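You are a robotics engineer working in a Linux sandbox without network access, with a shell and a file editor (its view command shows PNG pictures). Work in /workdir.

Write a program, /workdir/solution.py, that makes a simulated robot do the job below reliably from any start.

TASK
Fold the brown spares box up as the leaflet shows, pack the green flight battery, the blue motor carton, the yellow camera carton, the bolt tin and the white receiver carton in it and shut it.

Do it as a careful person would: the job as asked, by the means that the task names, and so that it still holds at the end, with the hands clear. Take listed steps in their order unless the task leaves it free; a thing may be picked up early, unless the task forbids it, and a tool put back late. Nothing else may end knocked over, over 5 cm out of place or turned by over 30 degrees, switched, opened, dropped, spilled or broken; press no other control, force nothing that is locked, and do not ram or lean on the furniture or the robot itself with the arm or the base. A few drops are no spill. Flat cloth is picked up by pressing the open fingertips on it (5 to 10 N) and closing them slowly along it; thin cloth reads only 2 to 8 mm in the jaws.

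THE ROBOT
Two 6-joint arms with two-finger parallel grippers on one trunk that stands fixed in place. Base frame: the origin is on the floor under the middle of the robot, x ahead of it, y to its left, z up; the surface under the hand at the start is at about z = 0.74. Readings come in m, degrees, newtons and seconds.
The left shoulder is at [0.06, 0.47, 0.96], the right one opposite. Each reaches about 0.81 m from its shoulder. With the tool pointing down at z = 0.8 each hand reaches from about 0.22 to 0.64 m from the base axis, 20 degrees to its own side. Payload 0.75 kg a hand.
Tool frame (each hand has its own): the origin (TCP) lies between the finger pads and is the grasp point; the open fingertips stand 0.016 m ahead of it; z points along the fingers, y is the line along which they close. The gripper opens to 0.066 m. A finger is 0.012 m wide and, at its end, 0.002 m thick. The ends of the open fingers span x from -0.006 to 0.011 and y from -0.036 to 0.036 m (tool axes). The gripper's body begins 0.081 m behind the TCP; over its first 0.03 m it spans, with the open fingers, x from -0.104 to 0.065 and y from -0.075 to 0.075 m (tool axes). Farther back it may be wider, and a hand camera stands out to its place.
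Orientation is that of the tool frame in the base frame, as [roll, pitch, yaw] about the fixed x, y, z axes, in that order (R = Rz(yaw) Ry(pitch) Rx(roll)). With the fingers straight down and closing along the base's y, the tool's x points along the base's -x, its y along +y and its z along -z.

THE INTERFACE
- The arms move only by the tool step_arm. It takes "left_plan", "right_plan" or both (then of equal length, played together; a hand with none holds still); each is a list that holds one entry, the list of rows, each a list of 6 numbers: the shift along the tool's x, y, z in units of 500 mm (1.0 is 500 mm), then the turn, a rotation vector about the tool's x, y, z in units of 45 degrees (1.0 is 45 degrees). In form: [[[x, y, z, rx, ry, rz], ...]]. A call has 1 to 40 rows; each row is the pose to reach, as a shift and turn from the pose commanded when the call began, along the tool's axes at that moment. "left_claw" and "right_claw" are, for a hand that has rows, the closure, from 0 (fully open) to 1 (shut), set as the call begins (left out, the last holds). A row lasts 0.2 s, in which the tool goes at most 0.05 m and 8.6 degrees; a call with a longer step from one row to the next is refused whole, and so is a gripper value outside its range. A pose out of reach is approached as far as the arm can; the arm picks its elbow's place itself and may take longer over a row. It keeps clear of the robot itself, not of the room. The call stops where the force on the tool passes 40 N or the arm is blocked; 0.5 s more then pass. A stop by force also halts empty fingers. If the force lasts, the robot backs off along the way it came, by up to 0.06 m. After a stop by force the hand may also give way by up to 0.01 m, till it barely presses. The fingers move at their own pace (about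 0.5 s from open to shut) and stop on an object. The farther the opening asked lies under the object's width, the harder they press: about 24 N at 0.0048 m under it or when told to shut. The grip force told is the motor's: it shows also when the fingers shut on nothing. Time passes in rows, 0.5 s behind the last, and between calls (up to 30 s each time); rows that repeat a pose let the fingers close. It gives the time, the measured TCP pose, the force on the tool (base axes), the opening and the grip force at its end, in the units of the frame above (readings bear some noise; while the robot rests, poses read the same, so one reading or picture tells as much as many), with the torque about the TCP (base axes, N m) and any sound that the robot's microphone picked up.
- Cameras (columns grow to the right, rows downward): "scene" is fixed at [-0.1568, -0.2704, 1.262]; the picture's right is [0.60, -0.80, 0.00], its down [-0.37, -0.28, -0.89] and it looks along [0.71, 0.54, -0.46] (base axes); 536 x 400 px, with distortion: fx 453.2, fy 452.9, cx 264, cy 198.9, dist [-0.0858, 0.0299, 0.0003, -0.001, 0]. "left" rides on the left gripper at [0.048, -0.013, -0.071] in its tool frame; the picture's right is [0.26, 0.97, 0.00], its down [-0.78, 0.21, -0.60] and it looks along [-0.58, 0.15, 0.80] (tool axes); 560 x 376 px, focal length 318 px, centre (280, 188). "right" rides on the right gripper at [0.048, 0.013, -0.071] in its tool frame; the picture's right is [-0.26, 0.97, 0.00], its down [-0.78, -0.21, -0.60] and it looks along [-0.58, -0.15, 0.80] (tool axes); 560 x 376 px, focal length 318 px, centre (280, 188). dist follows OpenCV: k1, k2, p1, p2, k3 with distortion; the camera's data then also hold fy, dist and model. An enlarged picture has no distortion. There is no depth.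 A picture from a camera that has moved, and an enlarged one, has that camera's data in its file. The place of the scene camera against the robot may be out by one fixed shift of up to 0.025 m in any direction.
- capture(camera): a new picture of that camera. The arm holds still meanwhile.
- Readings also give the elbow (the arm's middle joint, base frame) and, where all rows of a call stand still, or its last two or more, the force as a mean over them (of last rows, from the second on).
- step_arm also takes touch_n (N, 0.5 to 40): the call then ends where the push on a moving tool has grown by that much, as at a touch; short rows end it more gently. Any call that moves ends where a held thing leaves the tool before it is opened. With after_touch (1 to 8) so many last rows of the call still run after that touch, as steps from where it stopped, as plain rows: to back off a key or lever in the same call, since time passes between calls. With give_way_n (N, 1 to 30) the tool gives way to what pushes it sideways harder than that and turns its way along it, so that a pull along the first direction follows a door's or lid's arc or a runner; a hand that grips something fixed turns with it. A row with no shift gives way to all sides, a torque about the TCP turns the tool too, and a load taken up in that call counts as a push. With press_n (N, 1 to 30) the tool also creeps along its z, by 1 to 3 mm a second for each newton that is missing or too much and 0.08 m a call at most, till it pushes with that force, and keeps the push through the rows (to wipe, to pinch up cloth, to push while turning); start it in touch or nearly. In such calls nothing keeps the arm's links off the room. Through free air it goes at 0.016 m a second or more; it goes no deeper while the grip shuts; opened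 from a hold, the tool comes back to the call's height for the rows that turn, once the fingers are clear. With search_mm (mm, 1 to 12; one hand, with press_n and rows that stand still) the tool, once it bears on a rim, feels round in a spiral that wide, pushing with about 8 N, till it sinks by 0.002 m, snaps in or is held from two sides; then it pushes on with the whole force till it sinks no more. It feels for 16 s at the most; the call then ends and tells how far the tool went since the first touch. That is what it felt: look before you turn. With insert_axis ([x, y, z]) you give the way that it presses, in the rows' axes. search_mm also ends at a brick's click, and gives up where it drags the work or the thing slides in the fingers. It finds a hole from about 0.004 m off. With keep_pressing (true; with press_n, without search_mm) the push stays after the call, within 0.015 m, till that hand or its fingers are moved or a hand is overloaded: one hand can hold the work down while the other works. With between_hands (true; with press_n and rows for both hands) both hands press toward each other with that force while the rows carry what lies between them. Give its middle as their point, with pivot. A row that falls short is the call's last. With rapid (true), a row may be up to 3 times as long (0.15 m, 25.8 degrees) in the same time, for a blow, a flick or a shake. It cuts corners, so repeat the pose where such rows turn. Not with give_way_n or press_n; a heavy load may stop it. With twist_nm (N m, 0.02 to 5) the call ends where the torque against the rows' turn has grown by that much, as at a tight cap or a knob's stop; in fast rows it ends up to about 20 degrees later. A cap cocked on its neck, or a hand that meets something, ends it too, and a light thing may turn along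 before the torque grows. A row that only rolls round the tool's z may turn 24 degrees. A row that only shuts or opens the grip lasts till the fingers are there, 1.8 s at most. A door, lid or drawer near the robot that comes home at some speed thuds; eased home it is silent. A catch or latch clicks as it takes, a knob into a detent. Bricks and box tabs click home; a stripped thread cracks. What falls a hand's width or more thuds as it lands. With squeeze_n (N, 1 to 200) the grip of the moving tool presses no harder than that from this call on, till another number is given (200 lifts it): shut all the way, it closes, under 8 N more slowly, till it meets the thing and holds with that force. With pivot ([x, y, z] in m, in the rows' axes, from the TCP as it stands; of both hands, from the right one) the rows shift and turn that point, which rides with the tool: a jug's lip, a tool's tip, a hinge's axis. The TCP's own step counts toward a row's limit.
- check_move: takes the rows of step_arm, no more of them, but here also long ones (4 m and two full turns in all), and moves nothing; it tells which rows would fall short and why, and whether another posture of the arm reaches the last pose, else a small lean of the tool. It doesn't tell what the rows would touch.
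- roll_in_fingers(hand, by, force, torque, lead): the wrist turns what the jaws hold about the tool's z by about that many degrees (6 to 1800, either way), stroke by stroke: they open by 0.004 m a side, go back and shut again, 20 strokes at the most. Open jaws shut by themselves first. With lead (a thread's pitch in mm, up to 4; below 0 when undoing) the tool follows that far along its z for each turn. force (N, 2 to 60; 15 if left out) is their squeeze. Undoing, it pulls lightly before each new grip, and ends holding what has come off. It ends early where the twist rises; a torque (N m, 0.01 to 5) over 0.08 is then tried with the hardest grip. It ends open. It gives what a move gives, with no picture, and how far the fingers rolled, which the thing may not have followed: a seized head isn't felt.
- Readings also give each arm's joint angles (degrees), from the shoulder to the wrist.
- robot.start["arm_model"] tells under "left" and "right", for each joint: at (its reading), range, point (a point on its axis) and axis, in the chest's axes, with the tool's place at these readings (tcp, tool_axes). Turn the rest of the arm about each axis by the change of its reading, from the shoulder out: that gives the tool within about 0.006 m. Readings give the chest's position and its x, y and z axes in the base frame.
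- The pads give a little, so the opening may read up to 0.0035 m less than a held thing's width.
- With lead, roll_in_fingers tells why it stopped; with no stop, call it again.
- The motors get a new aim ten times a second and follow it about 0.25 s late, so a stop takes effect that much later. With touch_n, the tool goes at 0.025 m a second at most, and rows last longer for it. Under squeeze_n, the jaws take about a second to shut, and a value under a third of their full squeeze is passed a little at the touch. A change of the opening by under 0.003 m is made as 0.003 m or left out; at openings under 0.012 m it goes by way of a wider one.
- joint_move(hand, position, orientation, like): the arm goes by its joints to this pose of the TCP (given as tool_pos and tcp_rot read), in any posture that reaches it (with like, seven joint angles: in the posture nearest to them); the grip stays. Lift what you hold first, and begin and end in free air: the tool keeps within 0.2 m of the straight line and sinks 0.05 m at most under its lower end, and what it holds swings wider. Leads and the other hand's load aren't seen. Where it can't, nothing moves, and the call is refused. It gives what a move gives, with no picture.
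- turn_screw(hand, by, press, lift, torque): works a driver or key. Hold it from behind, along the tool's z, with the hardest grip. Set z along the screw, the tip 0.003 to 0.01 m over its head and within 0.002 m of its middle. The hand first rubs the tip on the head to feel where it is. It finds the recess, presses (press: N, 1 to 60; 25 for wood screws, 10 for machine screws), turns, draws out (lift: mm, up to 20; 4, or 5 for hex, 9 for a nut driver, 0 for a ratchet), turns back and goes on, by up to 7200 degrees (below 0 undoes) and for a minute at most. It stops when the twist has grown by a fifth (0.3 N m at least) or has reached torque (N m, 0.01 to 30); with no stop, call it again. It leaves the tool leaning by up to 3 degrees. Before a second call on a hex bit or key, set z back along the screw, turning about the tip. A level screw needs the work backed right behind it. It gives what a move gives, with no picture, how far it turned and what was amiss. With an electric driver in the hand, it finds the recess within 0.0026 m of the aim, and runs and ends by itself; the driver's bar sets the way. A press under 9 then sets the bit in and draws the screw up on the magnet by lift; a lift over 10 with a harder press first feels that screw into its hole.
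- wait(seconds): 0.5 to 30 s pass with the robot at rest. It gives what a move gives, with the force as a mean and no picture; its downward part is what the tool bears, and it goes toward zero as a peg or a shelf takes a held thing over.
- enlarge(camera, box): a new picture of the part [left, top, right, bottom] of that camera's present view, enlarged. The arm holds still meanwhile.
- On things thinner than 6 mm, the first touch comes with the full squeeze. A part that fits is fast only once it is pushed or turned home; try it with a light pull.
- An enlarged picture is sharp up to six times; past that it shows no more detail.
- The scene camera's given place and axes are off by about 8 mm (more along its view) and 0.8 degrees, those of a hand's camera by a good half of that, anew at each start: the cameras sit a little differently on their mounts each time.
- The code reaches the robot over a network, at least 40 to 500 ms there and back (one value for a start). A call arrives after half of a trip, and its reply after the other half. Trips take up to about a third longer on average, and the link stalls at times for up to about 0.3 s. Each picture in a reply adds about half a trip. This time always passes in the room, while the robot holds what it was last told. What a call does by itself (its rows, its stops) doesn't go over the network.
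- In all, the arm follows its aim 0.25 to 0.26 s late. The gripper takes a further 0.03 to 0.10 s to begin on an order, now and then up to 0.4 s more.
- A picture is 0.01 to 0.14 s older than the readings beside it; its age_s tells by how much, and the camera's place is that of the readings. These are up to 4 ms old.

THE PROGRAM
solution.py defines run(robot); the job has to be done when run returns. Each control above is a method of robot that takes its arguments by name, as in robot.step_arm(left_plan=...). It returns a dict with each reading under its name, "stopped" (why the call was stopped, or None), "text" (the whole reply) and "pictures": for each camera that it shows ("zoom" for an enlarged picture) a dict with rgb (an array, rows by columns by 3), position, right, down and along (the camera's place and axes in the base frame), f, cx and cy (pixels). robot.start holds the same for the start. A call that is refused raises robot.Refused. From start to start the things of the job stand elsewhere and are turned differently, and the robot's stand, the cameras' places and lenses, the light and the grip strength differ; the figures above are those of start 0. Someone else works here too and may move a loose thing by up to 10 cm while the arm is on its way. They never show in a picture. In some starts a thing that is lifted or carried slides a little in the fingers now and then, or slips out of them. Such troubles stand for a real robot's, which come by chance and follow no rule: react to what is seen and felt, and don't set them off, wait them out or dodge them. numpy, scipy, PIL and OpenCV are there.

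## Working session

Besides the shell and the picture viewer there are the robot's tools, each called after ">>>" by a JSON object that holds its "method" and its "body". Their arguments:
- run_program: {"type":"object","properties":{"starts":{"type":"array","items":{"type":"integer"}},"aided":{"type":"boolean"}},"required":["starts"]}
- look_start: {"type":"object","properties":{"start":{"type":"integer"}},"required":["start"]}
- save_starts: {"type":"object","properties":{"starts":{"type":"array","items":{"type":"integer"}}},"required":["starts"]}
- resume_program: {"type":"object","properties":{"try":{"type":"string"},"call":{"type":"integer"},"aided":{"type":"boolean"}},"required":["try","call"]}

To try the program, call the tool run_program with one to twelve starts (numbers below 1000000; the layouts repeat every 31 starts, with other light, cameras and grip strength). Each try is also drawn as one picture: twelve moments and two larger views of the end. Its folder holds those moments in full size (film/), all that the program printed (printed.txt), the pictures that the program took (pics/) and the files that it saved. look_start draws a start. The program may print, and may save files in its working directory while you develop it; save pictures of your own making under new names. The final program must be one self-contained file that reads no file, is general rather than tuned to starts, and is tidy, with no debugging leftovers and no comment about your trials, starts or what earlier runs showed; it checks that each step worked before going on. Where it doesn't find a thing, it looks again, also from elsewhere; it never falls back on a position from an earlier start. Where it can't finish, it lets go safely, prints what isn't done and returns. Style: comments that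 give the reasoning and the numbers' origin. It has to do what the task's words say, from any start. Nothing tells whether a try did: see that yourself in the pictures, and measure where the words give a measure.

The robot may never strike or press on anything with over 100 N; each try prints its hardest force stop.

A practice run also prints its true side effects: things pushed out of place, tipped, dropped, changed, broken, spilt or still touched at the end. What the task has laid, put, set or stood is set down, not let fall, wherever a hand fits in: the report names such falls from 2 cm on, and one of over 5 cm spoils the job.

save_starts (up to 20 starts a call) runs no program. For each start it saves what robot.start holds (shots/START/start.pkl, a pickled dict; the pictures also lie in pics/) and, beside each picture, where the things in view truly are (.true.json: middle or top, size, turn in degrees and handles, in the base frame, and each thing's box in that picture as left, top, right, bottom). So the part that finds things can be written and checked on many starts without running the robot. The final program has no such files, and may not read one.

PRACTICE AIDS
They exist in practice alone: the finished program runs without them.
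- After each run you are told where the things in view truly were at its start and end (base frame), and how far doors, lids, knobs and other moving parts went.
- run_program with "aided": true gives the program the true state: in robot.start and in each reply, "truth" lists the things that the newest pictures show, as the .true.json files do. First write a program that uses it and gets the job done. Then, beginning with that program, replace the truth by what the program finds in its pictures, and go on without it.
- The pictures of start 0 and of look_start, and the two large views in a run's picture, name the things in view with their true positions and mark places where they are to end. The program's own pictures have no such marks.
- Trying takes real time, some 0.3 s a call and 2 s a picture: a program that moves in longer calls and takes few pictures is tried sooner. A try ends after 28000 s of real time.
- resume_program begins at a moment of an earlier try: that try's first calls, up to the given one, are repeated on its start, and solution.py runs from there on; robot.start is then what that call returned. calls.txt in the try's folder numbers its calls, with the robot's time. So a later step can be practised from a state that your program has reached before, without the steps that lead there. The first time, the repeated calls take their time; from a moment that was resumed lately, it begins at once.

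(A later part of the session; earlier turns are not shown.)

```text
truly, at the start (base frame, m): brown spares box middle [0.41, 0.256, 0.741], turned 177.0 degrees; green flight battery middle [0.489, -0.177, 0.76], turned -90.0 degrees; brown spares box inside top [0.41, 0.254, 0.743], turned 177.0 degrees; blue motor carton middle [0.359, -0.159, 0.759], turned -89.0 degrees; yellow camera carton middle [0.423, -0.212, 0.759], turned -98.0 degrees; bolt tin middle [0.548, -0.226, 0.756], turned -93.0 degrees; white receiver carton middle [0.595, -0.165, 0.756], turned -99.0 degrees; brown spares box back wall middle [0.403, 0.139, 0.741], turned to -0.0 degrees (shut 90.0, open 0.0); brown spares box right back ear middle [0.281, 0.146, 0.741], turned to 0.0 degrees (shut 90.0, open 0.0); brown spares box lid middle [0.397, 0.027, 0.741], turned to 0.0 degrees (shut 90.0, open 0.0); brown spares box right lid wing middle [0.285, 0.03, 0.741], turned to 0.0 degrees (shut 90.0, open 0.0); brown spares box right side middle [0.288, 0.263, 0.741], turned to 0.0 degrees (shut 90.0, open 0.0); brown spares box left lid wing middle [0.508, 0.017, 0.741], turned to 0.0 degrees (shut 90.0, open 0.0); brown spares box lid flap middle [0.391, -0.08, 0.741], turned to 0.0 degrees (shut 90.0, open 0.0); brown spares box left back ear middle [0.525, 0.132, 0.741], turned to 0.0 degrees (shut 90.0, open 0.0); picking board middle [0.474, -0.189, 0.743], turned -93.0 degrees
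truly, at the end (base frame, m): brown spares box middle [0.429, 0.411, 0.741], turned 177.0 degrees; brown spares box lid middle [0.428, 0.404, 0.793], turned to 92.1 degrees (shut 90.0, open 0.0); brown spares box wall top middle [0.433, 0.499, 0.793], turned to 82.4 degrees (shut 90.0, open 0.0); purple antenna middle [0.539, -0.42, 0.773], turned -90.0 degrees; brown spares box left lid wing middle [0.521, 0.402, 0.773], turned to 87.9 degrees (shut 90.0, open 0.0); brown spares box inner wall middle [0.433, 0.496, 0.768], turned to 96.7 degrees (shut 90.0, open 0.0); brown spares box front wall middle [0.434, 0.503, 0.767], turned to 89.5 degrees (shut 90.0, open 0.0); brown spares box left side middle [0.525, 0.406, 0.767], turned to 89.2 degrees (shut 90.0, open 0.0); purple antenna middle [0.539, -0.36, 0.773], turned -90.0 degrees; brown spares box right lid wing middle [0.336, 0.413, 0.773], turned to 87.8 degrees (shut 90.0, open 0.0); video goggles middle [0.415, -0.39, 0.766], turned -90.0 degrees; brown spares box right front ear middle [0.366, 0.503, 0.767], turned to 89.6 degrees (shut 90.0, open 0.0); brown spares box right side middle [0.332, 0.416, 0.767], turned to 89.2 degrees (shut 90.0, open 0.0); brown spares box back wall middle [0.423, 0.319, 0.767], turned to 87.6 degrees (shut 90.0, open 0.0); brown spares box right back ear middle [0.355, 0.327, 0.767], turned to 89.7 degrees (shut 90.0, open 0.0); antenna holder middle [0.539, -0.39, 0.749], turned -90.0 degrees
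truly, parts that move: brown spares box back wall turns from 90 (shut) to 0 (open) degrees: -0 at the start, -0.6 to 90.5 on the way, 87.6 at the end; brown spares box right back ear turns from 90 (shut) to 0 (open) degrees: 0 at the start, -21 to 166.3 on the way, 89.7 at the end; brown spares box lid turns from 90 (shut) to 0 (open) degrees: 0 at the start, -1.7 to 92.1 on the way, 92.1 at the end; brown spares box right lid wing turns from 90 (shut) to 0 (open) degrees: 0 at the start, -0.1 to 166.3 on the way, 87.8 at the end; brown spares box right side turns from 90 (shut) to 0 (open) degrees: 0 at the start, -0.1 to 146.7 on the way, 89.2 at the end; brown spares box left lid wing turns from 90 (shut) to 0 (open) degrees: 0 at the start, -0.1 to 167.6 on the way, 87.9 at the end; brown spares box lid flap turns from 90 (shut) to 0 (open) degrees: 0 at the start, -0.1 to 128 on the way, 87.6 at the end; brown spares box left back ear turns from 90 (shut) to 0 (open) degrees: 0 at the start, -24.7 to 168.7 on the way, 89.7 at the end
```

```bash
cd /workdir
for s in 0 18; do echo "== $s"; W=150 ./lg 093 $s | sed -n '/CK 6/,$p'; done; echo == 19; W=150 ./lg 093 19 | sed -n '/CK lf/,$p'
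```

```text
== 0
CK 6 854 1784s
 865 1815s fit 1.03*4 e 0,2,-0.3 @419,435,177 BW 23/23 L 7/8
goods [31.2 35.7] [-42.7 31.8] [ 3.8 -34.8] [ 55.7 -30.1] [-57.1 -37. ]
CK l865 865 1815s
 PRINT shut the lid: the lid has caught on something
 WITHDRAW left Trouble('the lid has caught on something')
 895 1873s fit 1.02*4 e 1,0,-0.6 @417,426,176 BW 47/47 L 44/45
goods [32.3 33.7] [-42.7 31.8] [ 4. -37.8] [ 55.9 -34.1] [-57. -40.]
CK l895 895 1873s
 PRINT shut the lid: the lid has caught on something
 WITHDRAW left Trouble('the lid has caught on something')
 909 1905s fit 0.95*13 e -0,0,-0.4 @424,475,178 BW 48/50 L 48/47
goods [31.7 37.1] [-43.2 34.5] [ 3.2 -34.9] [ 55.1 -30.1] [-57.7 -37. ]
CK l909 909 1905s
 PRINT shut the lid: the lid has caught on something
 WITHDRAW left Trouble('the lid has caught on something')
 922 1946s fit 0.98*4 e 0,0,0.2 @429,508,178 BW 49/50 L 48/47
goods [31.7 38.1] [-43.2 33.5] [ 3.2 -34.9] [ 56. -29.1] [-57.7 -38. ]
CK l922 922 1946s
 PRINT shut the lid: the lid has caught on something
 WITHDRAW left Trouble('the lid has caught on something')
 935 1975s fit 1.04*4 e -0,1,0.5 @433,540,179 BW 50/50 L 47/47
goods [30.6 40.1] [-44.2 33.5] [ 4.2 -33.9] [ 56. -27.1] [-57.7 -38. ]
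CK l935 935 1975s
 PRINT shut the lid: the lid has caught on something
 WITHDRAW left Trouble('the lid has caught on something')
 948 2003s fit 1.03*4 e 0,1,0.5 @440,571,179 BW 50/50 L 47/47
goods [31.5 42.1] [-43.2 34.5] [ 4.1 -32.9] [ 56.9 -25. ] [-56.7 -37. ]
CK l948 948 2003s
 PRINT shut the lid: the lid has caught on something
 WITHDRAW left Trouble('the lid has caught on something')
 961 2031s fit 1.04*4 e -0,1,0.2 @446,600,178 BW 50/50 L 47/46
GAVE UP could not shut the lid
BW=50 LLW=85 LS=89 L=46 LF=50 RBE=89 RLW=84 RS=89
== 18
CK 6 843 1614s
 854 1645s fit 1.05*4 e -1,1,-0.5 @416,425,176 BW 28/27 L -1/0
goods [27.7 34. ] [-44.3 31. ] [ 2.6 -36.9] [ 56.4 -32.1] [-56.6 -37. ]
CK l854 854 1645s
 PRINT shut the lid: the lid has caught on something
 WITHDRAW left Trouble('the lid has caught on something')
 883 1698s fit 0.92*5 e -1,1,-0.5 @417,415,176 BW 86/86 L 80/80
goods [27.8 32. ] [-44.3 31. ] [ 2.8 -39.9] [ 55.7 -36.2] [-56.3 -40. ]
CK l883 883 1698s
 PRINT shut the lid: the lid has caught on something
 WITHDRAW left Trouble('the lid has caught on something')
 892 1719s fit 0.97*4 e -1,-0,-0.3 @423,426,176 BW 45/48 L 48/46
goods [27.8 32. ] [-45.3 30.9] [ 2.8 -39.9] [ 55.6 -35.2] [-56.3 -41. ]
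CK l892 892 1719s
 PRINT shut the lid: the lid has caught on something
 WITHDRAW left Trouble('the lid has caught on something')
 905 1747s fit 0.99*4 e -2,-0,-0.2 @428,460,176 BW 48/50 L 49/47
goods [27.6 36. ] [-45.5 33.9] [ 1.7 -39. ] [ 56.4 -32.1] [-56.5 -38. ]
CK l905 905 1747s
 PRINT shut the lid: the lid has caught on something
 WITHDRAW left Trouble('the lid has caught on something')
 918 1774s fit 0.99*4 e -1,-0,-0.5 @433,495,177 BW 48/50 L 49/47
goods [28. 38.5] [-44.9 34.7] [ 2. -38.9] [ 56.8 -32.1] [-57. -40.]
CK l918 918 1774s
 PRINT shut the lid: the lid has caught on something
 WITHDRAW left Trouble('the lid has caught on something')
 931 1801s fit 0.98*4 e -2,-0,-0.2 @439,529,177 BW 47/50 L 50/47
goods [26.8 42.5] [-46. 37.6] [ 1.9 -36. ] [ 55.5 -27.1] [-57.1 -38. ]
CK l931 931 1801s
 best work at the front wall -3 1 0 0
 PRINT shut the lid: the lid has caught on something
 WITHDRAW left Trouble('the lid has caught on something')
 944 1828s fit 1.03*4 e -2,-0,-0.4 @445,565,178 BW 49/50 L 49/47
GAVE UP could not shut the lid
BW=50 L=47 LF=63 RBE=90 RLW=87 RS=90
== 19
CK lf333 333 684s
CK rf333 333 684s
 352 725s fit 1.06 e -1,1,-0.8 @421,295,178 FW 35/38? WT 74/40
rolled False FW=90 IW=104 LFE=90 LS=89 RFE=90 WT=75
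 394 797s fit 1.29*3 e 1,1,-0.1 @420,294,177 FW 89/90 WT 56/75
rolled False FW=90 IW=102 LFE=90 LS=89 RFE=90 WT=77
 428 857s fit 1.25*3 e 2,2,-0.3 @421,292,177 FW 89/90 WT 53/77
rolled False FW=90 IW=102 LFE=90 LS=89 RFE=90 WT=77
 462 917s fit 1.26*3 e 1,2,-0.4 @422,292,177 FW 89/90 WT 53/77
rolled False FW=90 IW=103 LFE=90 LS=89 RFE=90 WT=76
 496 976s fit 1.26*3 e 1,2,-0.5 @423,291,177 FW 89/90 WT 53/76
rolled False FW=90 IW=102 LFE=90 LS=89 RFE=90 WT=77
 530 1036s fit 1.32*3 e 1,1,-0.7 @424,291,177 FW 90/90 WT 56/77
GAVE UP could not lock the front wall
 WITHDRAW left None
 WITHDRAW right None
FW=90 IW=102 LFE=90 LS=89 RFE=90 WT=77
```

```bash
cd /workdir && for s in 0 6 13 22 14 15 17 18 19 21 23 25; do echo "== $s"; grep -E "STOP|PRINT|best|cal " runs/093_start$s/log.txt | cut -c1-130 | uniq | head -12; done
```

```text
== 0
cal 0.4 [0.9 2.7 0.6]
  best work at the left side -10 -1 20 0
  best work at the left side -1 1 10 -25
  best work at the left side 0 1 10 -25
  best work at the right lid wing 2 1 0 0
   STOP 462 stopped in row 1 (left hand): the force on the tool passed its limit at 40 N (the readings
  PRINT fold the right lid wing up: stopped in row 1 (left hand): the force on the tool passed its limit at 40 N (the 
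  best work at the right lid wing 1 1 0 0
  best work at the left lid wing -1 1 0 0
  best work at the left lid wing 1 1 0 0
  PRINT shut the lid: the lid has caught on something
== 6
cal 0.5 [-4.9  8.9  0.3]
  best work at the left side -8 1 20 0
  best work at the left side -1 1 10 -25
  best work at the right lid wing 2 1 0 0
   STOP 413 stopped in row 3 (left hand): the force on the tool passed its limit at 40 N (the readings
  PRINT fold the right lid wing up: stopped in row 3 (left hand): the force on the tool passed its limit at 40 N (the 
  best work at the right lid wing 1 1 0 0
  best work at the right lid wing 0 1 0 0
  best work at the left lid wing -2 1 0 0
  best work at the left lid wing -1 1 0 0
  PRINT pack the white receiver carton: it is no longer where it was
== 13
cal 0.49 [-1.3  2.8  0.7]
  best work at the right side -3 -1 0 0
  best work at the right side -6 -1 0 0
  best work at the right side 2 -1 0 0
  best work at the left side 3 1 10 0
  best work at the right lid wing 1 1 0 0
  best work at the right lid wing 0 1 0 0
  best work at the left lid wing 2 1 0 0
  PRINT pack the bolt tin: it is no longer where it was
== 22
cal 0.47 [-1.8 -4.5 -0. ]
  best work at the left side -7 1 0 0
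  best work at the right side -2 1 0 0
  best work at the right side -3 1 0 0
  best work at the left side -1 1 0 -25
  best work at the left side 0 1 0 -25
  best turn the left back ear -1
  best work at the right lid wing -9 1 0 -25
  best work at the right lid wing -10 1 0 -25
  best work at the right lid wing 0 1 0 -25
  best work at the left lid wing -7 1 0 25
  best work at the left lid wing -6 1 0 25
== 14
cal 0.42 [ 8.3 -1.2  0.7]
  best work at the left side 0 -1 10 25
  best work at the left side 0 1 10 -25
  best work at the right lid wing 2 1 0 0
  best work at the left lid wing 2 1 0 0
== 15
cal 0.45 [-0.7 -1.6  0.5]
  best work at the left side -20 1 10 0
  best work at the right side -3 1 0 0
  best work at the right side -4 1 0 0
  best work at the right lid wing 2 1 0 0
  best work at the right lid wing 1 1 0 0
  best work at the right lid wing 0 1 0 0
  best work at the left lid wing 2 1 0 0
  best work at the left lid wing 3 1 0 0
  PRINT pack the bolt tin: it is no longer where it was
== 17
cal 0.46 [ 1.9 -0.1  0.5]
  best work at the left side -8 1 0 25
  best work at the right side -2 1 0 0
  best work at the right side -4 1 0 0
  best work at the left side 0 1 10 0
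  best work at the left side 1 1 10 0
   STOP 265 stopped in row 1 (left hand): the force on the tool passed its limit at 40 N (the readings
  PRINT fold the wall top up: stopped in row 1 (left hand): the force on the tool passed its limit at 40 N (the readin
  best work at the right lid wing -2 1 0 0
  best work at the right lid wing -3 1 0 0
  best work at the left lid wing -1 1 0 0
  best work at the left lid wing 0 1 0 0
== 18
cal 0.51 [-2.6  4.4  0.8]
  best work at the left side 2 1 10 0
   STOP 203 stopped in row 7 (left hand): the force on the tool passed its limit at 40 N (the readings
  PRINT fold the right side up: stopped in row 7 (left hand): the force on the tool passed its limit at 40 N (the read
  best work at the right lid wing 1 1 0 0
  best work at the left lid wing -1 1 0 0
  best work at the left lid wing 0 1 0 0
  PRINT shut the lid: the lid has caught on something
  best work at the front wall -3 1 0 0
  PRINT shut the lid: the lid has caught on something
== 19
cal 0.66 [ 2.7 -0.1  1.2]
  best work at the left side -11 1 0 -25
  best work at the right side 0 1 0 0
  best work at the right side -2 1 0 0
  best work at the left side 0 1 10 0
== 21
cal 0.45 [-8.2  1.6  0.2]
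  best work at the right lid wing 2 1 0 0
  best work at the right lid wing 1 1 0 0
  best work at the left lid wing -1 1 0 0
  PRINT pack the blue motor carton: it is no longer where it was
== 23
cal 0.56 [ 1.6 -0.5  0.3]
  best work at the left side -14 1 10 -25
  best work at the right side 2 1 0 0
  best work at the left side 0 1 10 0
  best work at the left side -1 1 10 0
  best work at the right lid wing -3 1 0 0
  best work at the right lid wing -4 1 0 0
  best work at the right lid wing -5 1 0 0
  best work at the left lid wing -1 1 0 25
  best work at the left lid wing -1 1 0 0
  PRINT pack the white receiver carton: it is no longer where it was
== 25
cal 0.51 [-1.3  4.5  0.3]
  best work at the left side 0 1 10 0
  best work at the left side -1 1 10 -25
   STOP 206 stopped in row 7 (left hand): the force on the tool passed its limit at 40 N (the readings
  PRINT fold the left side up: stopped in row 7 (left hand): the force on the tool passed its limit at 40 N (the readi
   STOP 421 stopped in row 4 (left hand): the force on the tool passed its limit at 50 N (the readings
  PRINT lock the front wall: stopped in row 4 (left hand): the force on the tool passed its limit at 50 N (the reading
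  best work at the right lid wing 2 1 0 0
  best work at the left lid wing -1 1 0 0
  best work at the left lid wing 0 1 0 0
  PRINT pack the white receiver carton: it is no longer where it was
```

```bash
cd /workdir && for s in 0 18 6; do echo == $s;  sed -n '/CK l[0-9]/,$p' runs/093_start$s/detail.txt | grep -v "^ *best" | sed -e 's/  */ /g' -e 's/go<close_lid tips//; s/FW=[0-9]* //; s/IW=[0-9]* //; s/[LR]FE=[0-9]* //g; s/WT=[0-9]*//; s/[LR]S=[0-9]* //g' | cut -c1-170 | head -$([ $s = 6 ] && echo 30 || echo 44); done
```

```text
== 0
CK l865 865 1815s
 866 1824s l swing<travel tips [ 2.6 251.3 187.3] [ 2.7 315.8 173.6] w=66.0 g=0 F=[ 3. -3. 2.] | BW=23 LBE=94 LLW=90 L=8 LF=63 RBE=88 RLW=88 @418,434,1,177
 867 1825s l move<go tips [ 2.4 243.2 96.7] [ 2.9 307.8 82.9] w=66.0 g=0 F=[-2. 2. 5.] | BW=23 LBE=94 LLW=90 L=8 LF=63 RBE=88 RLW=88 @418,434,1,177
 868 1827s l move<go tips [ 2. 223.2 96.1] [ 2.4 287.9 83.3] w=66.0 g=0 F=[-12. 10. -3.] | BW=23 LBE=94 LLW=90 L=8 LF=63 RBE=88 RLW=88 @418,434,1,177
 869 1829s l move<go tips [ 0.4 195. 135.1] [ 0.8 260.2 124.9] w=66.0 g=0 F=[-12. 9. -3.] | BW=33 LBE=94 LLW=90 L=10 LF=63 RBE=88 RLW=88 @418,434,1,177
 870 1831s l move<go tips [ 0.3 157.6 167.5] [ 1. 223.1 159.6] w=66.0 g=0 F=[-11. 8. -2.] | BW=44 LBE=94 LLW=90 L=13 LF=63 RBE=88 RLW=88 @418,434,1,177
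 871 1833s l move<go tips [ 1.1 113.7 189.8] [ 1.8 179.5 184.7] w=66.0 g=1 F=[-13. 5. -1.] | BW=55 LBE=94 LLW=90 L=16 LF=63 RBE=88 RLW=88 @418,434,1,177
 872 1834s l move<go tips [ 1. 66.5 201. ] [ 1.3 132.4 198.4] w=66.0 g=0 F=[-13. 6. 0.] | BW=66 LBE=94 LLW=90 L=19 LF=63 RBE=88 RLW=88 @418,434,1,177
 873 1836s l move<go tips [ -0.2 16.1 202.1] [ 0.3 82.1 202.1] w=66.0 g=0 F=[-13. 3. 1.] | BW=79 LBE=94 LLW=90 L=20 LF=63 RBE=89 RLW=88  @418,434,1,177
 874 1838s l move<go tips [ -0.5 -22.7 203.3] [ 0.2 43. 197.6] w=66.0 g=0 F=[-13. 2. 1.] | BW=90 LBE=94 LLW=90 L=20 LF=63 RLW=88  @418,434,1,177
 875 1839s l move<go tips [ -0.6 -45. 197.9] [ -0.2 20. 186.9] w=66.0 g=0 F=[-2. 2. 5.] | LLW=90 L=29 LF=63 RLW=88  @418,434,1,177
 876 1840s l move<go tips [ -0.6 -67. 188. ] [ -0.3 -3.1 171.4] w=66.0 g=1 F=[-2. 1. 6.] | LLW=90 L=39 LF=63 RLW=88  @418,434,1,177
 877 1842s l move<go tips [ -0.8 -85.4 174.5] [ -0.3 -23.3 152.2] w=66.0 g=0 F=[-2. 1. 6.] | LLW=90 L=50 LF=63 RLW=88  @418,434,1,177
 878 1843s l move<go tips [ -1.1 -94.9 162.2] [ -0.6 -33.6 137.8] w=66.0 g=0 F=[-1. 2. 6.] | LLW=90 L=57 LF=63 RLW=88  @418,434,1,177
 879 1844s l move<go tips [ -0.2 -86.9 132.9] [ 0.3 -21.6 123.4] w=66.0 g=0 F=[-2. 1. 7.] | LLW=90 L=59 LF=63 RLW=88  @418,433,1,177
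 880 1846s l move<go tips [ 0.3 -86. 116.7] [ 0.5 -24.1 119.6] w=61.9 g=0 F=[11. 2. 0.] | LLW=90 L=61 LF=67 RLW=88  @418,433,1,177
 881 1848s l move<go tips [ -0.7 -84.7 104. ] [ -0.2 -27.7 115. ] w=58.1 g=0 F=[9. 3. 2.] | LLW=90 L=64 LF=77 RLW=88  @418,433,1,177
 882 1849s l move<go tips [ -1.2 -81. 91. ] [ -0.7 -31.3 107.8] w=52.4 g=0 F=[6. 3. 2.] | LLW=90 L=72 LF=82 RLW=88  @418,433,1,177
 883 1851s l move<go tips [ -1.5 -79.3 80.1] [ -1.3 -35.3 100.7] w=48.6 g=1 F=[8. 4. 3.] | LLW=90 L=76 LF=88 RLW=88  @417,431,1,177
 884 1852s l move<go tips [ -1.2 -80.8 72.9] [ -0.9 -43.4 93.7] w=42.8 g=1 F=[9. 4. 3.] | LLW=90 L=78 LF=88 RLW=88  @416,426,1,177
 885 1854s l move<go tips [ -2.9 -81.9 66.6] [ -2.5 -48.5 91.3] w=41.5 g=3 F=[9. 4. 8.] | LLW=90 L=79 LF=87 RLW=88  @416,424,1,177
 STOP 886 stopped in row 2 (left hand): the held thing left the tool; the commanded pose is now the 
 886 1856s l move<go tips [ -3.8 -82.2 66.9] [ -3.6 -52.9 91.8] w=38.4 g=6 F=[-1. -1. 3.] | LLW=90 L=79 LF=88 RLW=88  @416,423,1,177
 887 1857s l move<go tips [ -4.1 -82.3 66.4] [ -3.8 -53.1 91.3] w=38.4 g=6 F=[ 3. -6. 20.] | LLW=90 L=79 LF=88 RLW=88  @416,423,1,177
 888 1858s l move<go tips [ -4.6 -81.6 69.1] [ -4. -52.8 91.3] w=36.4 g=4 F=[-3. -7. 11.] | LLW=90 L=79 LF=88 RLW=88  @416,423,1,177
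 PRINT shut the lid: the lid has caught on something
 889 1859s l move<withdraw tips [ -1.8 -87.2 64.6] [ -1.2 -46.9 95.4] w=50.7 g=0 F=[-1. -1. -6.] | LLW=90 L=78 LF=82 RLW=88  @417,423,1,177
 890 1862s l move<withdraw tips [ -2.7 -99.8 148.7] [ -2. -59.9 179.2] w=50.3 g=0 F=[ 1. 1. -7.] | LLW=90 LF=64  @417,423,1,177
 WITHDRAW left Trouble('the lid has caught on something')
 892 1868s l swing<travel tips [-118.5 56.1 251.3] [-102.6 -7.3 260.3] w=66.0 g=0 F=[16. -2. -6.] | BW=47 LBE=89 LLW=90 L=45 LF=64 RLW=88  @417,423,1,177
 894 1873s l swing<travel tips [ 78.2 66.6 271.6] [134.4 90.6 246.7] w=66.0 g=0 F=[-8. 6. 2.] | BW=47 LBE=89 LLW=90 L=45 LF=64 RBE=88 RLW=88  @417,423,1,177
 895 1873s fit 1.02*4 e 1,0,-0.6 @417,426,176 BW 47/47 L 44/45
goods [32.3 33.7] [-42.7 31.8] [ 4. -37.8] [ 55.9 -34.1] [-57. -40.]
CK l895 895 1873s
 896 1879s l swing<travel tips [ 0.3 90.8 293. ] [ 1.4 155.4 279.2] w=66.0 g=0 F=[12. -4. -6.] | BW=47 LBE=89 LLW=90 L=45 LF=64 RBE=88 RLW=88 @417,423,1,177
 897 1881s l move<go tips [ 1.3 83.7 204.7] [ 2. 148.2 190.9] w=66.0 g=0 F=[-1. 1. 7.] | BW=40 LBE=89 LLW=90 L=53 LF=93 RBE=88 RLW=88 @417,423,1,177
 898 1882s l move<go tips [ 0.1 61.3 190.6] [ 0.9 127.3 189.4] w=66.0 g=0 F=[-12. 4. 1.] | BW=44 LBE=89 LLW=90 L=48 LF=64 RBE=88 RLW=88 @417,423,1,177
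 899 1884s l move<go tips [ 0.4 2.9 195.3] [ 1.1 68.7 189.9] w=66.0 g=0 F=[-12. 4. -1.] | BW=60 LBE=89 LLW=90 L=50 LF=64 RBE=88 RLW=88  @417,423,1,177
 900 1886s l move<go tips [ -0.3 -25.1 193. ] [ 0.2 39.9 181.9] w=66.0 g=0 F=[-1. 1. 6.] | BW=64 LLW=90 L=56 LF=64 RLW=88  @417,423,1,177
 901 1888s l move<go tips [ -0.4 -39.5 187.8] [ 0.1 24.5 171.4] w=66.0 g=0 F=[-2. 3. 8.] | LLW=89 L=57 LF=64 RLW=87  @418,433,1,177
 902 1889s l move<go tips [ -1.8 -33.3 179.8] [ -0.9 29. 158. ] w=66.0 g=0 F=[-3. 6. 15.] | LLW=88 L=57 LF=65 RLW=86  @420,459,1,177
 903 1890s l move<go tips [ -2.8 -33.2 172.7] [ -1.2 28.4 148.9] w=66.0 g=0 F=[-3. 8. 21.] | BW=73 LLW=87 L=57 LF=73 RLW=84  @423,471,1,178
 PRINT shut the lid: the lid has caught on something
 904 1892s l move<withdraw tips [ -3.4 -32.7 176.8] [ -2. 28.8 152.9] w=66.0 g=0 F=[-0. -0. -7.] | BW=73 LLW=86 L=56 LF=68 RLW=85  @423,472,1,178
== 18
CK l854 854 1645s
 855 1653s l swing<travel tips [ 1.7 254.9 182.9] [ 2.1 319.2 169.1] w=65.8 g=0 F=[ 12. -12. -3.] | BW=27 LBE=89 LLW=89 LF=63 RBE=89 RLW=87 @420,422,1,176
 856 1655s l move<go tips [ 1.9 247.1 94. ] [ 2.2 311.5 80.3] w=65.8 g=0 F=[-3. 5. 4.] | BW=27 LBE=89 LLW=89 LF=63 RBE=89 RLW=87 @420,422,1,176
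 857 1656s l move<go tips [ 1.5 225. 94.7] [ 2. 289.5 81.4] w=65.8 g=0 F=[-12. 12. -3.] | BW=27 LBE=89 LLW=89 LF=63 RBE=89 RLW=87 @420,422,1,176
 858 1658s l move<go tips [ 2. 195.9 136.7] [ 2.6 260.9 126. ] w=65.9 g=0 F=[-7. 7. -3.] | BW=39 LBE=89 LLW=89 LF=63 RBE=89 RLW=87 @420,422,1,176
 859 1660s l move<go tips [ 1.4 157.7 169.7] [ 2. 223.1 161.6] w=65.9 g=0 F=[-11. 9. 0.] | BW=51 LBE=89 LLW=89 L=3 LF=63 RBE=89 RLW=87 @420,422,1,176
 860 1662s l move<go tips [ 0.1 113. 193.2] [ 1.1 178.7 187.7] w=65.9 g=0 F=[-11. 7. 0.] | BW=63 LBE=89 LLW=89 L=5 LF=63 RBE=89 RLW=87 @420,422,1,176
 861 1664s l move<go tips [ -0.7 62. 205.2] [ 0. 127.8 202.5] w=65.9 g=0 F=[-12. 6. -0.] | BW=75 LBE=89 LLW=89 L=7 LF=63 RBE=89 RLW=87 @420,422,1,176
 862 1665s l move<go tips [ -1. 15.3 205. ] [ -0.3 81.2 205.1] w=65.9 g=0 F=[-12. 3. 1.] | BW=87 LBE=89 LLW=89 L=9 LF=63 RBE=89 RLW=87  @420,422,1,176
 863 1667s l move<go tips [ -2.6 -14.6 206. ] [ -1.9 51.1 200.5] w=66.0 g=0 F=[-12. 4. 2.] | BW=90 LBE=90 LLW=89 L=16 LF=63 RLW=87  @420,429,1,176
 864 1668s l move<go tips [ -2.3 -39. 199.8] [ -1.6 26.1 188.7] w=66.0 g=0 F=[-3. 2. 6.] | BW=90 LLW=89 L=26 LF=63 RLW=87  @420,429,1,176
 865 1669s l move<go tips [ -2.4 -60.2 189.4] [ -1.9 3.5 172.7] w=65.9 g=0 F=[-3. 2. 5.] | LLW=89 L=37 LF=63 RLW=87  @420,429,1,176
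 866 1670s l move<go tips [ -1.9 -77.9 177. ] [ -1.6 -15.8 154.8] w=65.9 g=0 F=[-3. 1. 6.] | LLW=89 L=47 LF=63 RLW=87  @420,429,1,176
 867 1672s l move<go tips [ -2.3 -88.9 164. ] [ -1.9 -27.8 139.4] w=65.9 g=0 F=[-3. 1. 5.] | LLW=89 L=54 LF=63 RLW=87  @420,429,1,176
 868 1673s l move<go tips [ -2.6 -79.2 133.4] [ -2. -13.9 124. ] w=65.9 g=0 F=[-1. -0. 4.] | LLW=89 L=57 LF=63 RLW=87  @420,429,1,176
 869 1674s l move<go tips [ -0.7 -79.4 118.3] [ -0.2 -17.4 120.9] w=62.0 g=0 F=[8. 1. 2.] | LLW=89 L=60 LF=76 RLW=87  @420,428,1,176
 870 1676s l move<go tips [ -1.8 -78. 104.9] [ -1.4 -20.9 115.9] w=58.1 g=0 F=[9. 1. 2.] | LLW=89 L=67 LF=82 RLW=87  @420,428,1,176
 871 1678s l move<go tips [ -1.6 -75.3 92.1] [ -1.3 -25.4 108.9] w=52.7 g=0 F=[9. 2. 2.] | LLW=89 L=72 LF=90 RLW=87  @420,427,1,176
 872 1679s l move<go tips [ -1.8 -77.9 81. ] [ -1.4 -34.5 101.1] w=47.9 g=0 F=[10. 3. 2.] | LLW=89 L=75 LF=90 RLW=87  @419,420,1,176
 873 1680s l move<go tips [ -2.6 -79.5 73.6] [ -2.2 -40. 95.3] w=45.0 g=1 F=[9. 3. 2.] | LLW=89 L=77 LF=91 RLW=87  @418,416,1,176
 874 1682s l move<go tips [ -2.1 -81. 65.9] [ -1.8 -48.4 90.2] w=40.7 g=0 F=[8. 2. 4.] | LLW=89 L=80 LF=89 RLW=87  @418,412,1,176
 875 1683s l move<go tips [ -3.2 -80. 66.6] [ -2.9 -52.2 90.2] w=36.5 g=4 F=[10. 3. 10.] | LLW=89 L=80 LF=91 RLW=87  @418,411,1,176
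 876 1685s l move<go tips [ -3.9 -80.3 68.4] [ -3.2 -52.4 89.9] w=35.2 g=6 F=[-5. -4. 8.] | LLW=89 L=80 LF=90 RLW=87  @418,411,1,176
 877 1686s l move<go tips [ -5.2 -83.7 73.3] [ -4.3 -51.9 89.2] w=35.6 g=4 F=[ 2. -3. 20.] | LLW=89 L=80 LF=90 RLW=87  @419,412,1,176
 PRINT shut the lid: the lid has caught on something
 878 1688s l move<withdraw tips [ -3.7 -90.4 73.5] [ -2.4 -46. 95.6] w=49.6 g=0 F=[-3. -1. -6.] | LLW=89 L=80 LF=89 RLW=87  @420,411,1,176
 879 1690s l move<withdraw tips [ -2.7 -99.2 158. ] [ -1.5 -54.9 180.3] w=49.6 g=0 F=[ 1. 1. -7.] | LLW=89 L=80 LF=89 RLW=87  @420,411,1,176
 WITHDRAW left Trouble('the lid has caught on something')
 880 1694s l swing<travel tips [-80.5 40.6 267.2] [-136. 16.5 241.8] w=65.6 g=0 F=[18. 2. -5.] | BW=86 LBE=89 LLW=89 L=80 LF=89  @420,411,1,176
 882 1698s l swing<travel tips [121.1 48.4 249.4] [105.1 111.4 258. ] w=65.6 g=0 F=[-10. 3. 4.] | BW=86 LBE=89 L=80 LF=89 RBE=89 RLW=87  @420,411,1,176
 883 1698s fit 0.92*5 e -1,1,-0.5 @417,415,176 BW 86/86 L 80/80
goods [27.8 32. ] [-44.3 31. ] [ 2.8 -39.9] [ 55.7 -36.2] [-56.3 -40. ]
CK l883 883 1698s
 884 1704s l swing<travel tips [ -1.8 -106.9 179.1] [ -1.3 -42.7 165.5] w=65.6 g=0 F=[11. 1. -1.] | LLW=89 L=80 LF=89 RLW=87  @420,411,1,176
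 885 1706s l move<go tips [ -3.9 -111.8 101.9] [ -3. -48.5 88.1] w=64.8 g=0 F=[ 3. 4. 36.] | LLW=89 L=80 LF=89 RLW=88  @420,411,1,176
 886 1707s l move<go tips [ -4.1 -117.9 88.6] [ -2.9 -52. 88.6] w=66.0 g=2 F=[12. 9. 22.] | LLW=89 L=76 LF=94 RLW=88  @426,421,1,176
 PRINT shut the lid: the lid has caught on something
 887 1708s l move<withdraw tips [ -3.8 -117.7 92.2] [ -2.8 -52.1 92.5] w=65.6 g=0 F=[ 1. -0. -6.] | LLW=89 L=78 LF=66 RLW=88  @426,421,1,176
 888 1710s l move<withdraw tips [ -3. -118. 179.9] [ -1.9 -52.4 179.9] w=65.6 g=0 F=[ 1. 0. -7.] | LLW=89 LF=63  @426,421,1,176
 WITHDRAW left Trouble('the lid has caught on something')
 889 1715s l swing<travel tips [-76. 61.1 267. ] [-131.5 37. 241.5] w=65.6 g=0 F=[18. 1. -5.] | BW=48 LBE=89 LLW=89 L=46 LF=63 RLW=88  @426,421,1,176
 891 1719s l swing<travel tips [125.4 69.5 250.1] [109.7 132.6 258.9] w=65.6 g=0 F=[-9. 3. 2.] | BW=48 LBE=89 LLW=89 L=46 LF=63 RBE=88 RLW=88  @426,421,1,176
 892 1719s fit 0.97*4 e -1,-0,-0.3 @423,426,176 BW 45/48 L 48/46
goods [27.8 32. ] [-45.3 30.9] [ 2.8 -39.9] [ 55.6 -35.2] [-56.3 -41. ]
== 6
CK l857 857 1658s
 858 1666s l swing<travel tips [ -1.3 256. 178.7] [ -1.7 320.4 164.7] w=65.9 g=0 F=[ 14. -13. -4.] | BW=25 LBE=89 LLW=87 LF=62 RBE=88 RLW=87 @426,416,1,177
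 859 1668s l move<go tips [ -1.4 247.6 89.3] [ -1.7 312. 75.4] w=65.9 g=0 F=[-2. 2. 4.] | BW=25 LBE=89 LLW=87 LF=62 RBE=88 RLW=87 @426,416,1,177
 860 1669s l move<go tips [ -2.1 225.7 90.2] [ -2.3 290.2 76.6] w=65.9 g=0 F=[-13. 12. -3.] | BW=25 LBE=89 LLW=87 LF=62 RBE=88 RLW=87 @426,416,1,177
 861 1671s l move<go tips [ -1.6 198.6 133.5] [ -1.7 263.5 122.5] w=65.9 g=0 F=[-12. 10. -1.] | BW=37 LBE=89 LLW=87 L=2 LF=62 RBE=88 RLW=87 @426,417,1,177
 862 1673s l move<go tips [ -2.4 161.1 168. ] [ -2.5 226.5 159.7] w=65.9 g=0 F=[-11. 8. -1.] | BW=49 LBE=89 LLW=87 L=4 LF=62 RBE=88 RLW=87 @426,417,1,177
 863 1675s l move<go tips [ -1.2 114.2 192.8] [ -1.6 179.9 187.2] w=65.9 g=0 F=[-12. 8. -0.] | BW=62 LBE=89 LLW=87 L=6 LF=62 RBE=88 RLW=87 @426,417,1,177
 864 1676s l move<go tips [ -1.3 63.4 204.7] [ -1.3 129.3 201.9] w=65.9 g=0 F=[-12. 5. 0.] | BW=74 LBE=89 LLW=87 L=8 LF=62 RBE=88 RLW=87 @426,417,1,177
 865 1678s l move<go tips [ -1.1 14.4 204.5] [ -1.4 80.3 204.4] w=65.9 g=0 F=[-13. 3. 2.] | BW=87 LBE=89 LLW=87 L=10 LF=62 RBE=89 RLW=87  @426,417,1,177
 866 1680s l move<go tips [ -2.7 -16.7 205.7] [ -2.9 48.9 200.4] w=65.9 g=0 F=[-12. 3. 1.] | BW=90 LBE=90 LLW=87 L=16 LF=62 RLW=87  @425,422,1,177
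 867 1681s l move<go tips [ -2.9 -35.1 200.3] [ -2.4 29.8 189.4] w=65.9 g=0 F=[-2. 1. 5.] | BW=90 LLW=87 L=25 LF=62 RLW=87  @425,427,1,178
 868 1682s l move<go tips [ -3.4 -56.5 190.2] [ -2.6 7.3 173.6] w=65.9 g=0 F=[-2. 1. 6.] | LLW=87 L=35 LF=62 RLW=87  @425,427,1,178
 869 1683s l move<go tips [ -4.2 -75.1 177. ] [ -3.2 -13. 154.8] w=65.9 g=0 F=[-1. 1. 5.] | LLW=87 L=46 LF=62 RLW=87  @425,427,1,178
 870 1684s l move<go tips [ -3.9 -85.6 163.7] [ -3.2 -24.3 139.5] w=65.9 g=0 F=[-2. 2. 6.] | LLW=87 L=53 LF=62 RLW=87  @425,427,1,178
 871 1686s l move<go tips [ -4.4 -77.2 133.7] [ -3.5 -12. 123.9] w=65.9 g=0 F=[-3. 1. 6.] | LLW=87 L=56 LF=67 RLW=87  @425,427,1,178
 872 1688s l move<go tips [ -4. -76.4 119.9] [ -3.2 -14.5 122.8] w=62.0 g=0 F=[-1. -1. 7.] | LLW=87 L=59 LF=80 RLW=87  @425,427,1,178
 873 1689s l move<go tips [ -3.7 -76.1 104.2] [ -2.7 -18.7 115.6] w=58.5 g=1 F=[4. 0. 1.] | LLW=87 L=70 LF=85 RLW=87  @425,426,1,178
 874 1691s l move<go tips [ -3.5 -78. 92.4] [ -2.8 -28.2 109.1] w=52.6 g=0 F=[9. 2. 1.] | LLW=87 L=72 LF=88 RLW=87  @424,420,1,178
 875 1692s l move<go tips [ -2.5 -79.4 81.7] [ -2.6 -35.9 101.9] w=48.0 g=0 F=[10. 3. 2.] | LLW=87 L=75 LF=90 RLW=87  @423,414,1,177
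 876 1693s l move<go tips [ -2.8 -80.4 74. ] [ -3. -40.8 95.9] w=45.2 g=0 F=[10. 3. 2.] | LLW=87 L=77 LF=91 RLW=87  @423,411,1,177
 877 1695s l move<go tips [ -3.4 -82.1 66.3] [ -3.5 -50.5 89.7] w=39.4 g=0 F=[8. 2. 3.] | LLW=87 L=80 LF=91 RLW=87  @423,406,1,177
 878 1696s l move<go tips [ -2.1 -81.2 62.4] [ -2.3 -53.9 85.2] w=35.5 g=0 F=[10. 4. 4.] | LLW=88 L=82 LF=92 RLW=88  @423,405,1,177
 879 1698s l move<go tips [ -3.7 -82.6 61.7] [ -3.8 -55. 82.8] w=34.7 g=0 F=[-8. -4. -4.] | LLW=88 L=83 LF=92  @423,404,1,177
 880 1700s l move<go tips [ -3.8 -87.5 60.4] [ -3.8 -56.1 76. ] w=35.1 g=1 F=[-11. -4. -3.] | LLW=88 L=85 LF=92  @423,404,1,177
 881 1702s l move<go tips [ -3.2 -92.9 60. ] [ -3.6 -55.5 67.5] w=38.2 g=0 F=[-9. -3. -3.] | LLW=88 L=88 LF=90  @423,404,1,177
 882 1704s l move<go tips [ -3.4 -117.6 70.1] [ -3.7 -51.8 66.8] w=65.9 g=0 F=[-11. -1. -3.] | LLW=88 L=88 LF=90  @423,404,1,177
 883 1706s l move<go tips [ -2.9 -118.2 63.2] [ -3.3 -52.4 60. ] w=65.9 g=0 F=[-2. 1. 6.] | LLW=88 L=90 LF=89  @423,404,1,177
 884 1707s l move<go tips [ -2.9 -118.8 57.4] [ -3.6 -53. 54.2] w=65.9 g=0 F=[-3. 0. 7.] | LLW=88 L=92 LF=87  @423,404,1,177
 885 1710s l move<close_lid tips [ -1.6 -120. 176.6] [ -2.2 -54.2 172.9] w=65.9 g=0 F=[ 0. 0. -7.] | LLW=88 L=92 LF=87  @423,404,1,177
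LLW=88 L=92 LF=87 
```

```bash
cd /workdir && for s in 19 15 18; do echo == $s; awk '/CK 2 /{p=1} /CK rf/{q=1} p&&!q&&/WT [0-9]/{print} q{print; if(/fit /) exit}' runs/093_start$s/detail.txt | grep -v "^ *best" | sed -e 's/  */ /g' -e 's/ tips//; s/[LR][FB]E=[-0-9]* //g; s/[LR]S=[0-9]* //g' | cut -c1-170; done; for s in 0 6 13 22 14 15 17 18 19 21 23 25; do echo $s $(grep -A3 "CK rf" runs/093_start$s/log.txt | grep -E "fit|rolled" | head -2 | sed -e 's/.*FW \(.*\)/FW \1/; s/[LR][FB]E=[-0-9]* //g; s/[LR]S=[0-9]* //g'); done
```

```text
== 19
 272 577s fit 0.93*2 e 1,2,-0.1 @419,294,177 WT 13/2?
 287 603s fit 0.87*2 e 2,2,-0.1 @419,294,177 WT 19/5?
 302 630s fit 0.86*2 e 1,2,-0.0 @419,294,177 WT 24/5?
 317 656s fit 0.87*2 e 2,2,-0.2 @419,294,177 WT 28/6?
 333 684s fit 0.80*7 e 2,2,-0.3 @419,295,177 WT 36/7?
CK rf333 333 684s
 334 691s l swing<travel [ 1.3 -214.8 64.5] [ 1.2 -165.6 95.5] w=58.1 g=0 F=[8. 3. 3.] | IW=35 WT=7 @417,296,2,178
 335 693s l move<take_panel [ 0.7 -187.6 22. ] [ 0.9 -138.5 53.1] w=58.1 g=0 F=[-2. -1. 5.] | IW=35 WT=7 @417,296,2,178
 336 694s l grip<take_panel [ 1.2 -165.5 35.8] [ 1.2 -163.9 36.9] w=1.9 g=33 F=[ 4. -1. 3.] | FW=5 IW=43 WT=11 @417,296,2,178
 337 699s l move<raise_front [ 0.6 -153.4 64.5] [ 0.6 -151.7 65.2] w=1.9 g=33 F=[9. 2. 2.] | FW=31 IW=28 WT=6 @417,296,3,178
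 338 700s l grip<raise_front [ 0.4 -172.2 56.2] [ 0.4 -132.1 74.3] w=44.0 g=0 F=[8. 2. 2.] | FW=27 IW=28 WT=6 @417,296,2,178
 339 701s l move<take_panel [ 0.2 -156.4 25. ] [ 0.4 -115.5 41. ] w=44.0 g=0 F=[-2. -1. 4.] | FW=27 IW=28 WT=6 @417,296,2,178
 340 703s l grip<take_panel [ 0.6 -139.5 31.6] [ 0.6 -137.7 32.3] w=1.9 g=33 F=[ 1. -4. 5.] | FW=32 IW=31 WT=7 @417,296,2,178
 341 704s l move<raise_front [ -1.8 -131.4 41.7] [ -1.8 -129.5 41.8] w=1.9 g=33 F=[ 3. -16. 9.] | FW=44 IW=35 WT=10 @417,296,1,179
 342 706s l move<raise_front [ -2.2 -129.3 43.6] [ -2.2 -127.6 42.8] w=1.9 g=33 F=[ 8. -19. 19.] | FW=45 IW=52 WT=21 @417,296,1,179
 343 708s l move<raise_front [ -2.5 -126.9 43.6] [ -2.5 -125.7 42.1] w=1.9 g=33 F=[ 10. -19. 19.] | FW=44 IW=58 WT=41 @417,296,1,179
 344 709s l move<raise_front [ -2.4 -134.7 31.3] [ -2.4 -133.6 29.8] w=1.9 g=33 F=[ -2. -10. 14.] | FW=27 IW=55 WT=62 @417,296,2,179
 345 710s l move<raise_front [ -2.6 -139.9 14.5] [ -2.6 -138.7 13. ] w=1.9 g=33 F=[ -2. -11. 10.] | FW=8 IW=53 WT=80 @417,296,3,179
 346 716s l move<raise_front [ -2.7 -126.5 43.9] [ -2.7 -124.9 42.9] w=1.9 g=33 F=[-9. 3. -3.] | FW=44 IW=33 WT=44 @417,296,2,179
 347 717s l grip<raise_front [ -3. -140.7 52.1] [ -2.6 -109.6 34. ] w=35.9 g=0 F=[-8. 3. -4.] | FW=38 IW=33 WT=40 @417,296,2,179
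 352 725s fit 1.06 e -1,1,-0.8 @421,295,178 FW 35/38? WT 74/40
== 15
 289 597s fit 1.03 e -1,-0,-0.2 @415,334,179 WT 13/3?
 304 623s fit 1.02 e -1,-0,-0.3 @416,334,179 WT 22/8?
 319 650s fit 1.01 e -1,-0,-0.4 @416,334,179 WT 29/10?
 334 677s fit 0.98 e -1,0,-0.4 @416,334,179 WT 36/12?
CK rf334 334 677s
 335 680s l swing<travel [ -1.7 -215. 64.5] [ -1.5 -166.2 95.6] w=57.8 g=0 F=[10. 5. 3.] | IW=26 WT=12 @416,336,2,179
 336 682s l move<take_panel [ -1.9 -190.5 21.8] [ -1.6 -141.7 52.7] w=57.8 g=0 F=[-3. -2. 4.] | IW=26 WT=12 @416,336,2,179
 337 684s l grip<take_panel [ -1.2 -167.8 35.3] [ -1.2 -166.1 36.3] w=2.0 g=26 F=[4. 0. 3.] | FW=4 IW=36 WT=18 @416,336,2,179
 338 688s l move<raise_front [ -2.2 -155.2 63.3] [ -2.2 -153.4 64.2] w=2.0 g=26 F=[11. 4. 2.] | FW=31 IW=24 WT=12 @415,336,2,179
 339 689s l grip<raise_front [ -2.6 -174.4 54.6] [ -2.2 -134.4 72.7] w=43.9 g=0 F=[-1. -1. 0.] | FW=26 IW=23 WT=12 @415,336,2,179
 340 691s l move<take_panel [ -2.9 -159.1 25.5] [ -2.7 -118.3 41.6] w=43.9 g=0 F=[-3. -2. 5.] | FW=26 IW=23 WT=12 @415,336,2,179
 341 692s l grip<take_panel [ -2.5 -141.8 32. ] [ -2.5 -139.9 32.8] w=2.0 g=26 F=[-2. -4. 4.] | FW=30 IW=26 WT=13 @415,336,2,179
 342 694s l move<raise_front [ -2.7 -133.8 42.2] [ -2.7 -131.8 42.3] w=2.0 g=26 F=[-11. -17. 11.] | FW=43 IW=28 WT=19 @415,335,1,179
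 343 696s l move<raise_front [ -2.9 -131.1 43.2] [ -2.9 -129.3 42.3] w=2.0 g=26 F=[ 8. -18. 17.] | FW=43 IW=42 WT=32 @415,335,1,179
 344 697s l move<raise_front [ -2.7 -128.8 41.9] [ -2.7 -127.5 40.3] w=2.0 g=26 F=[ 9. -18. 16.] | FW=41 IW=43 WT=57 @415,335,1,179
 345 698s l move<raise_front [ -2.6 -136.3 28.8] [ -2.6 -135.1 27.2] w=2.0 g=26 F=[-2. -9. 11.] | FW=24 IW=40 WT=79 @415,335,2,179
 346 700s l move<raise_front [ -2.9 -140.6 13.9] [ -2.9 -139.3 12.3] w=2.0 g=26 F=[-3. -9. 9.] | FW=7 IW=39 WT=94 @416,335,2,179
 347 705s l move<raise_front [ -2.8 -129.6 42.9] [ -2.8 -127.9 41.9] w=2.0 g=26 F=[-10. 2. -4.] | FW=41 IW=26 WT=53 @416,335,2,179
 348 706s l grip<raise_front [ -2.6 -143.7 51.2] [ -2.5 -112.6 33.1] w=36.0 g=0 F=[-8. 2. -5.] | FW=36 IW=26 WT=47 @416,335,2,179
 353 715s fit 1.16 e -0,-1,-0.3 @416,334,179 FW 34/36? WT 75/47?
== 18
 305 625s fit 1.05 e -0,2,-0.7 @445,322,176 WT 14/3?
 320 650s fit 1.01 e -0,3,-0.7 @445,321,176 WT 22/9?
 335 676s fit 0.99 e -1,2,-0.6 @445,321,176 WT 27/11?
 350 702s fit 0.99 e -1,2,-0.7 @445,321,176 WT 36/14?
CK rf350 350 702s
 351 705s l swing<travel [ -2.6 -214.3 63.7] [ -2.2 -165.4 94.8] w=58.0 g=0 F=[10. 5. 2.] | IW=24 WT=14 @448,319,2,176
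 352 707s l move<take_panel [ -3. -187.6 21.2] [ -2.4 -138.8 52.5] w=58.0 g=0 F=[-4. -2. 4.] | IW=24 WT=14 @448,319,2,176
 353 708s l grip<take_panel [ -2.6 -163.6 34.6] [ -2.5 -162.1 35.5] w=1.8 g=34 F=[-3. -1. 2.] | FW=4 IW=32 WT=20 @448,319,3,176
 354 712s l move<raise_front [ -2.9 -150.9 64.2] [ -2.9 -149.3 64.9] w=1.8 g=32 F=[11. 4. 1.] | FW=31 IW=20 WT=14 @448,319,4,176
 355 715s l grip<raise_front [ -3.4 -170.1 55.7] [ -2.9 -130.3 73.6] w=43.6 g=0 F=[ 3. 1. -0.] | FW=27 IW=20 WT=14 @448,319,2,176
 356 716s l move<take_panel [ -2.9 -155.1 24.8] [ -2.5 -114.5 40.8] w=43.6 g=0 F=[-3. -1. 4.] | FW=27 IW=20 WT=14 @448,319,2,176
 357 718s l grip<take_panel [ -2.1 -137.5 30.1] [ -2.1 -135.1 31.1] w=2.6 g=33 F=[ 2. -2. 4.] | FW=31 IW=23 WT=19 @448,319,2,176
 358 719s l move<raise_front [ -2.2 -127.7 41.8] [ -2.2 -125.2 41.8] w=2.5 g=33 F=[-11. -15. 11.] | FW=46 IW=22 WT=26 @448,319,1,176
 359 721s l move<raise_front [ -2.6 -125.6 42.8] [ -2.6 -123.4 41.6] w=2.5 g=33 F=[ 9. -16. 15.] | FW=46 IW=23 WT=54 @448,319,1,176
 360 722s l move<raise_front [ -2.7 -124.3 41.6] [ -2.7 -122.8 39.7] w=2.5 g=34 F=[ 9. -16. 16.] | FW=44 IW=22 WT=80 @448,319,1,176
 361 724s l move<raise_front [ -3.3 -132. 30.7] [ -3.2 -130.5 28.7] w=2.5 g=33 F=[-1. -8. 14.] | FW=29 IW=19 WT=97 @448,319,2,176
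 362 725s l move<raise_front [ -3.3 -138.4 14.8] [ -3.3 -136.9 13. ] w=2.4 g=34 F=[ -1. -11. 9.] | FW=10 IW=18 WT=115 @449,318,2,176
 363 731s l move<raise_front [ -3.4 -124.8 43.1] [ -3.4 -122.9 42. ] w=2.2 g=34 F=[-10. 3. -5.] | FW=45 IW=13 WT=64 @447,319,2,176
 364 732s l grip<raise_front [ -3.5 -139.2 51.4] [ -3.1 -107.9 33.4] w=36.2 g=0 F=[-8. 2. -5.] | FW=38 IW=19 WT=60 @447,319,2,176
 369 741s fit 1.28 e -1,2,-0.6 @445,322,176 FW 37/38? WT 77/60?
0 FW 36/37? WT 77/54? rolled True FW=90 IW=100 WT=79
6 FW 36/38? WT 74/61? rolled True FW=90 IW=98 WT=81
13 FW 37/38? WT 78/59? rolled True FW=90 IW=98 WT=81
22 FW 42/39? WT 80/59? rolled True FW=90 IW=98 WT=81
14 FW 39/40? WT 75/56? rolled True FW=90 IW=98 WT=81
15 FW 34/36? WT 75/47? rolled True FW=90 IW=99 WT=80
17 FW 41/39? WT 77/56 rolled True FW=90 IW=98 WT=81
18 FW 37/38? WT 77/60? rolled True FW=90 IW=99 WT=80
19 FW 35/38? WT 74/40 rolled False FW=90 IW=104 WT=75
21 FW 38/39? WT 76/61? rolled True FW=90 IW=99 WT=80
23 FW 37/38? WT 78/59? rolled True FW=90 IW=99 WT=80
25 FW 36/38? WT 74/60?
```

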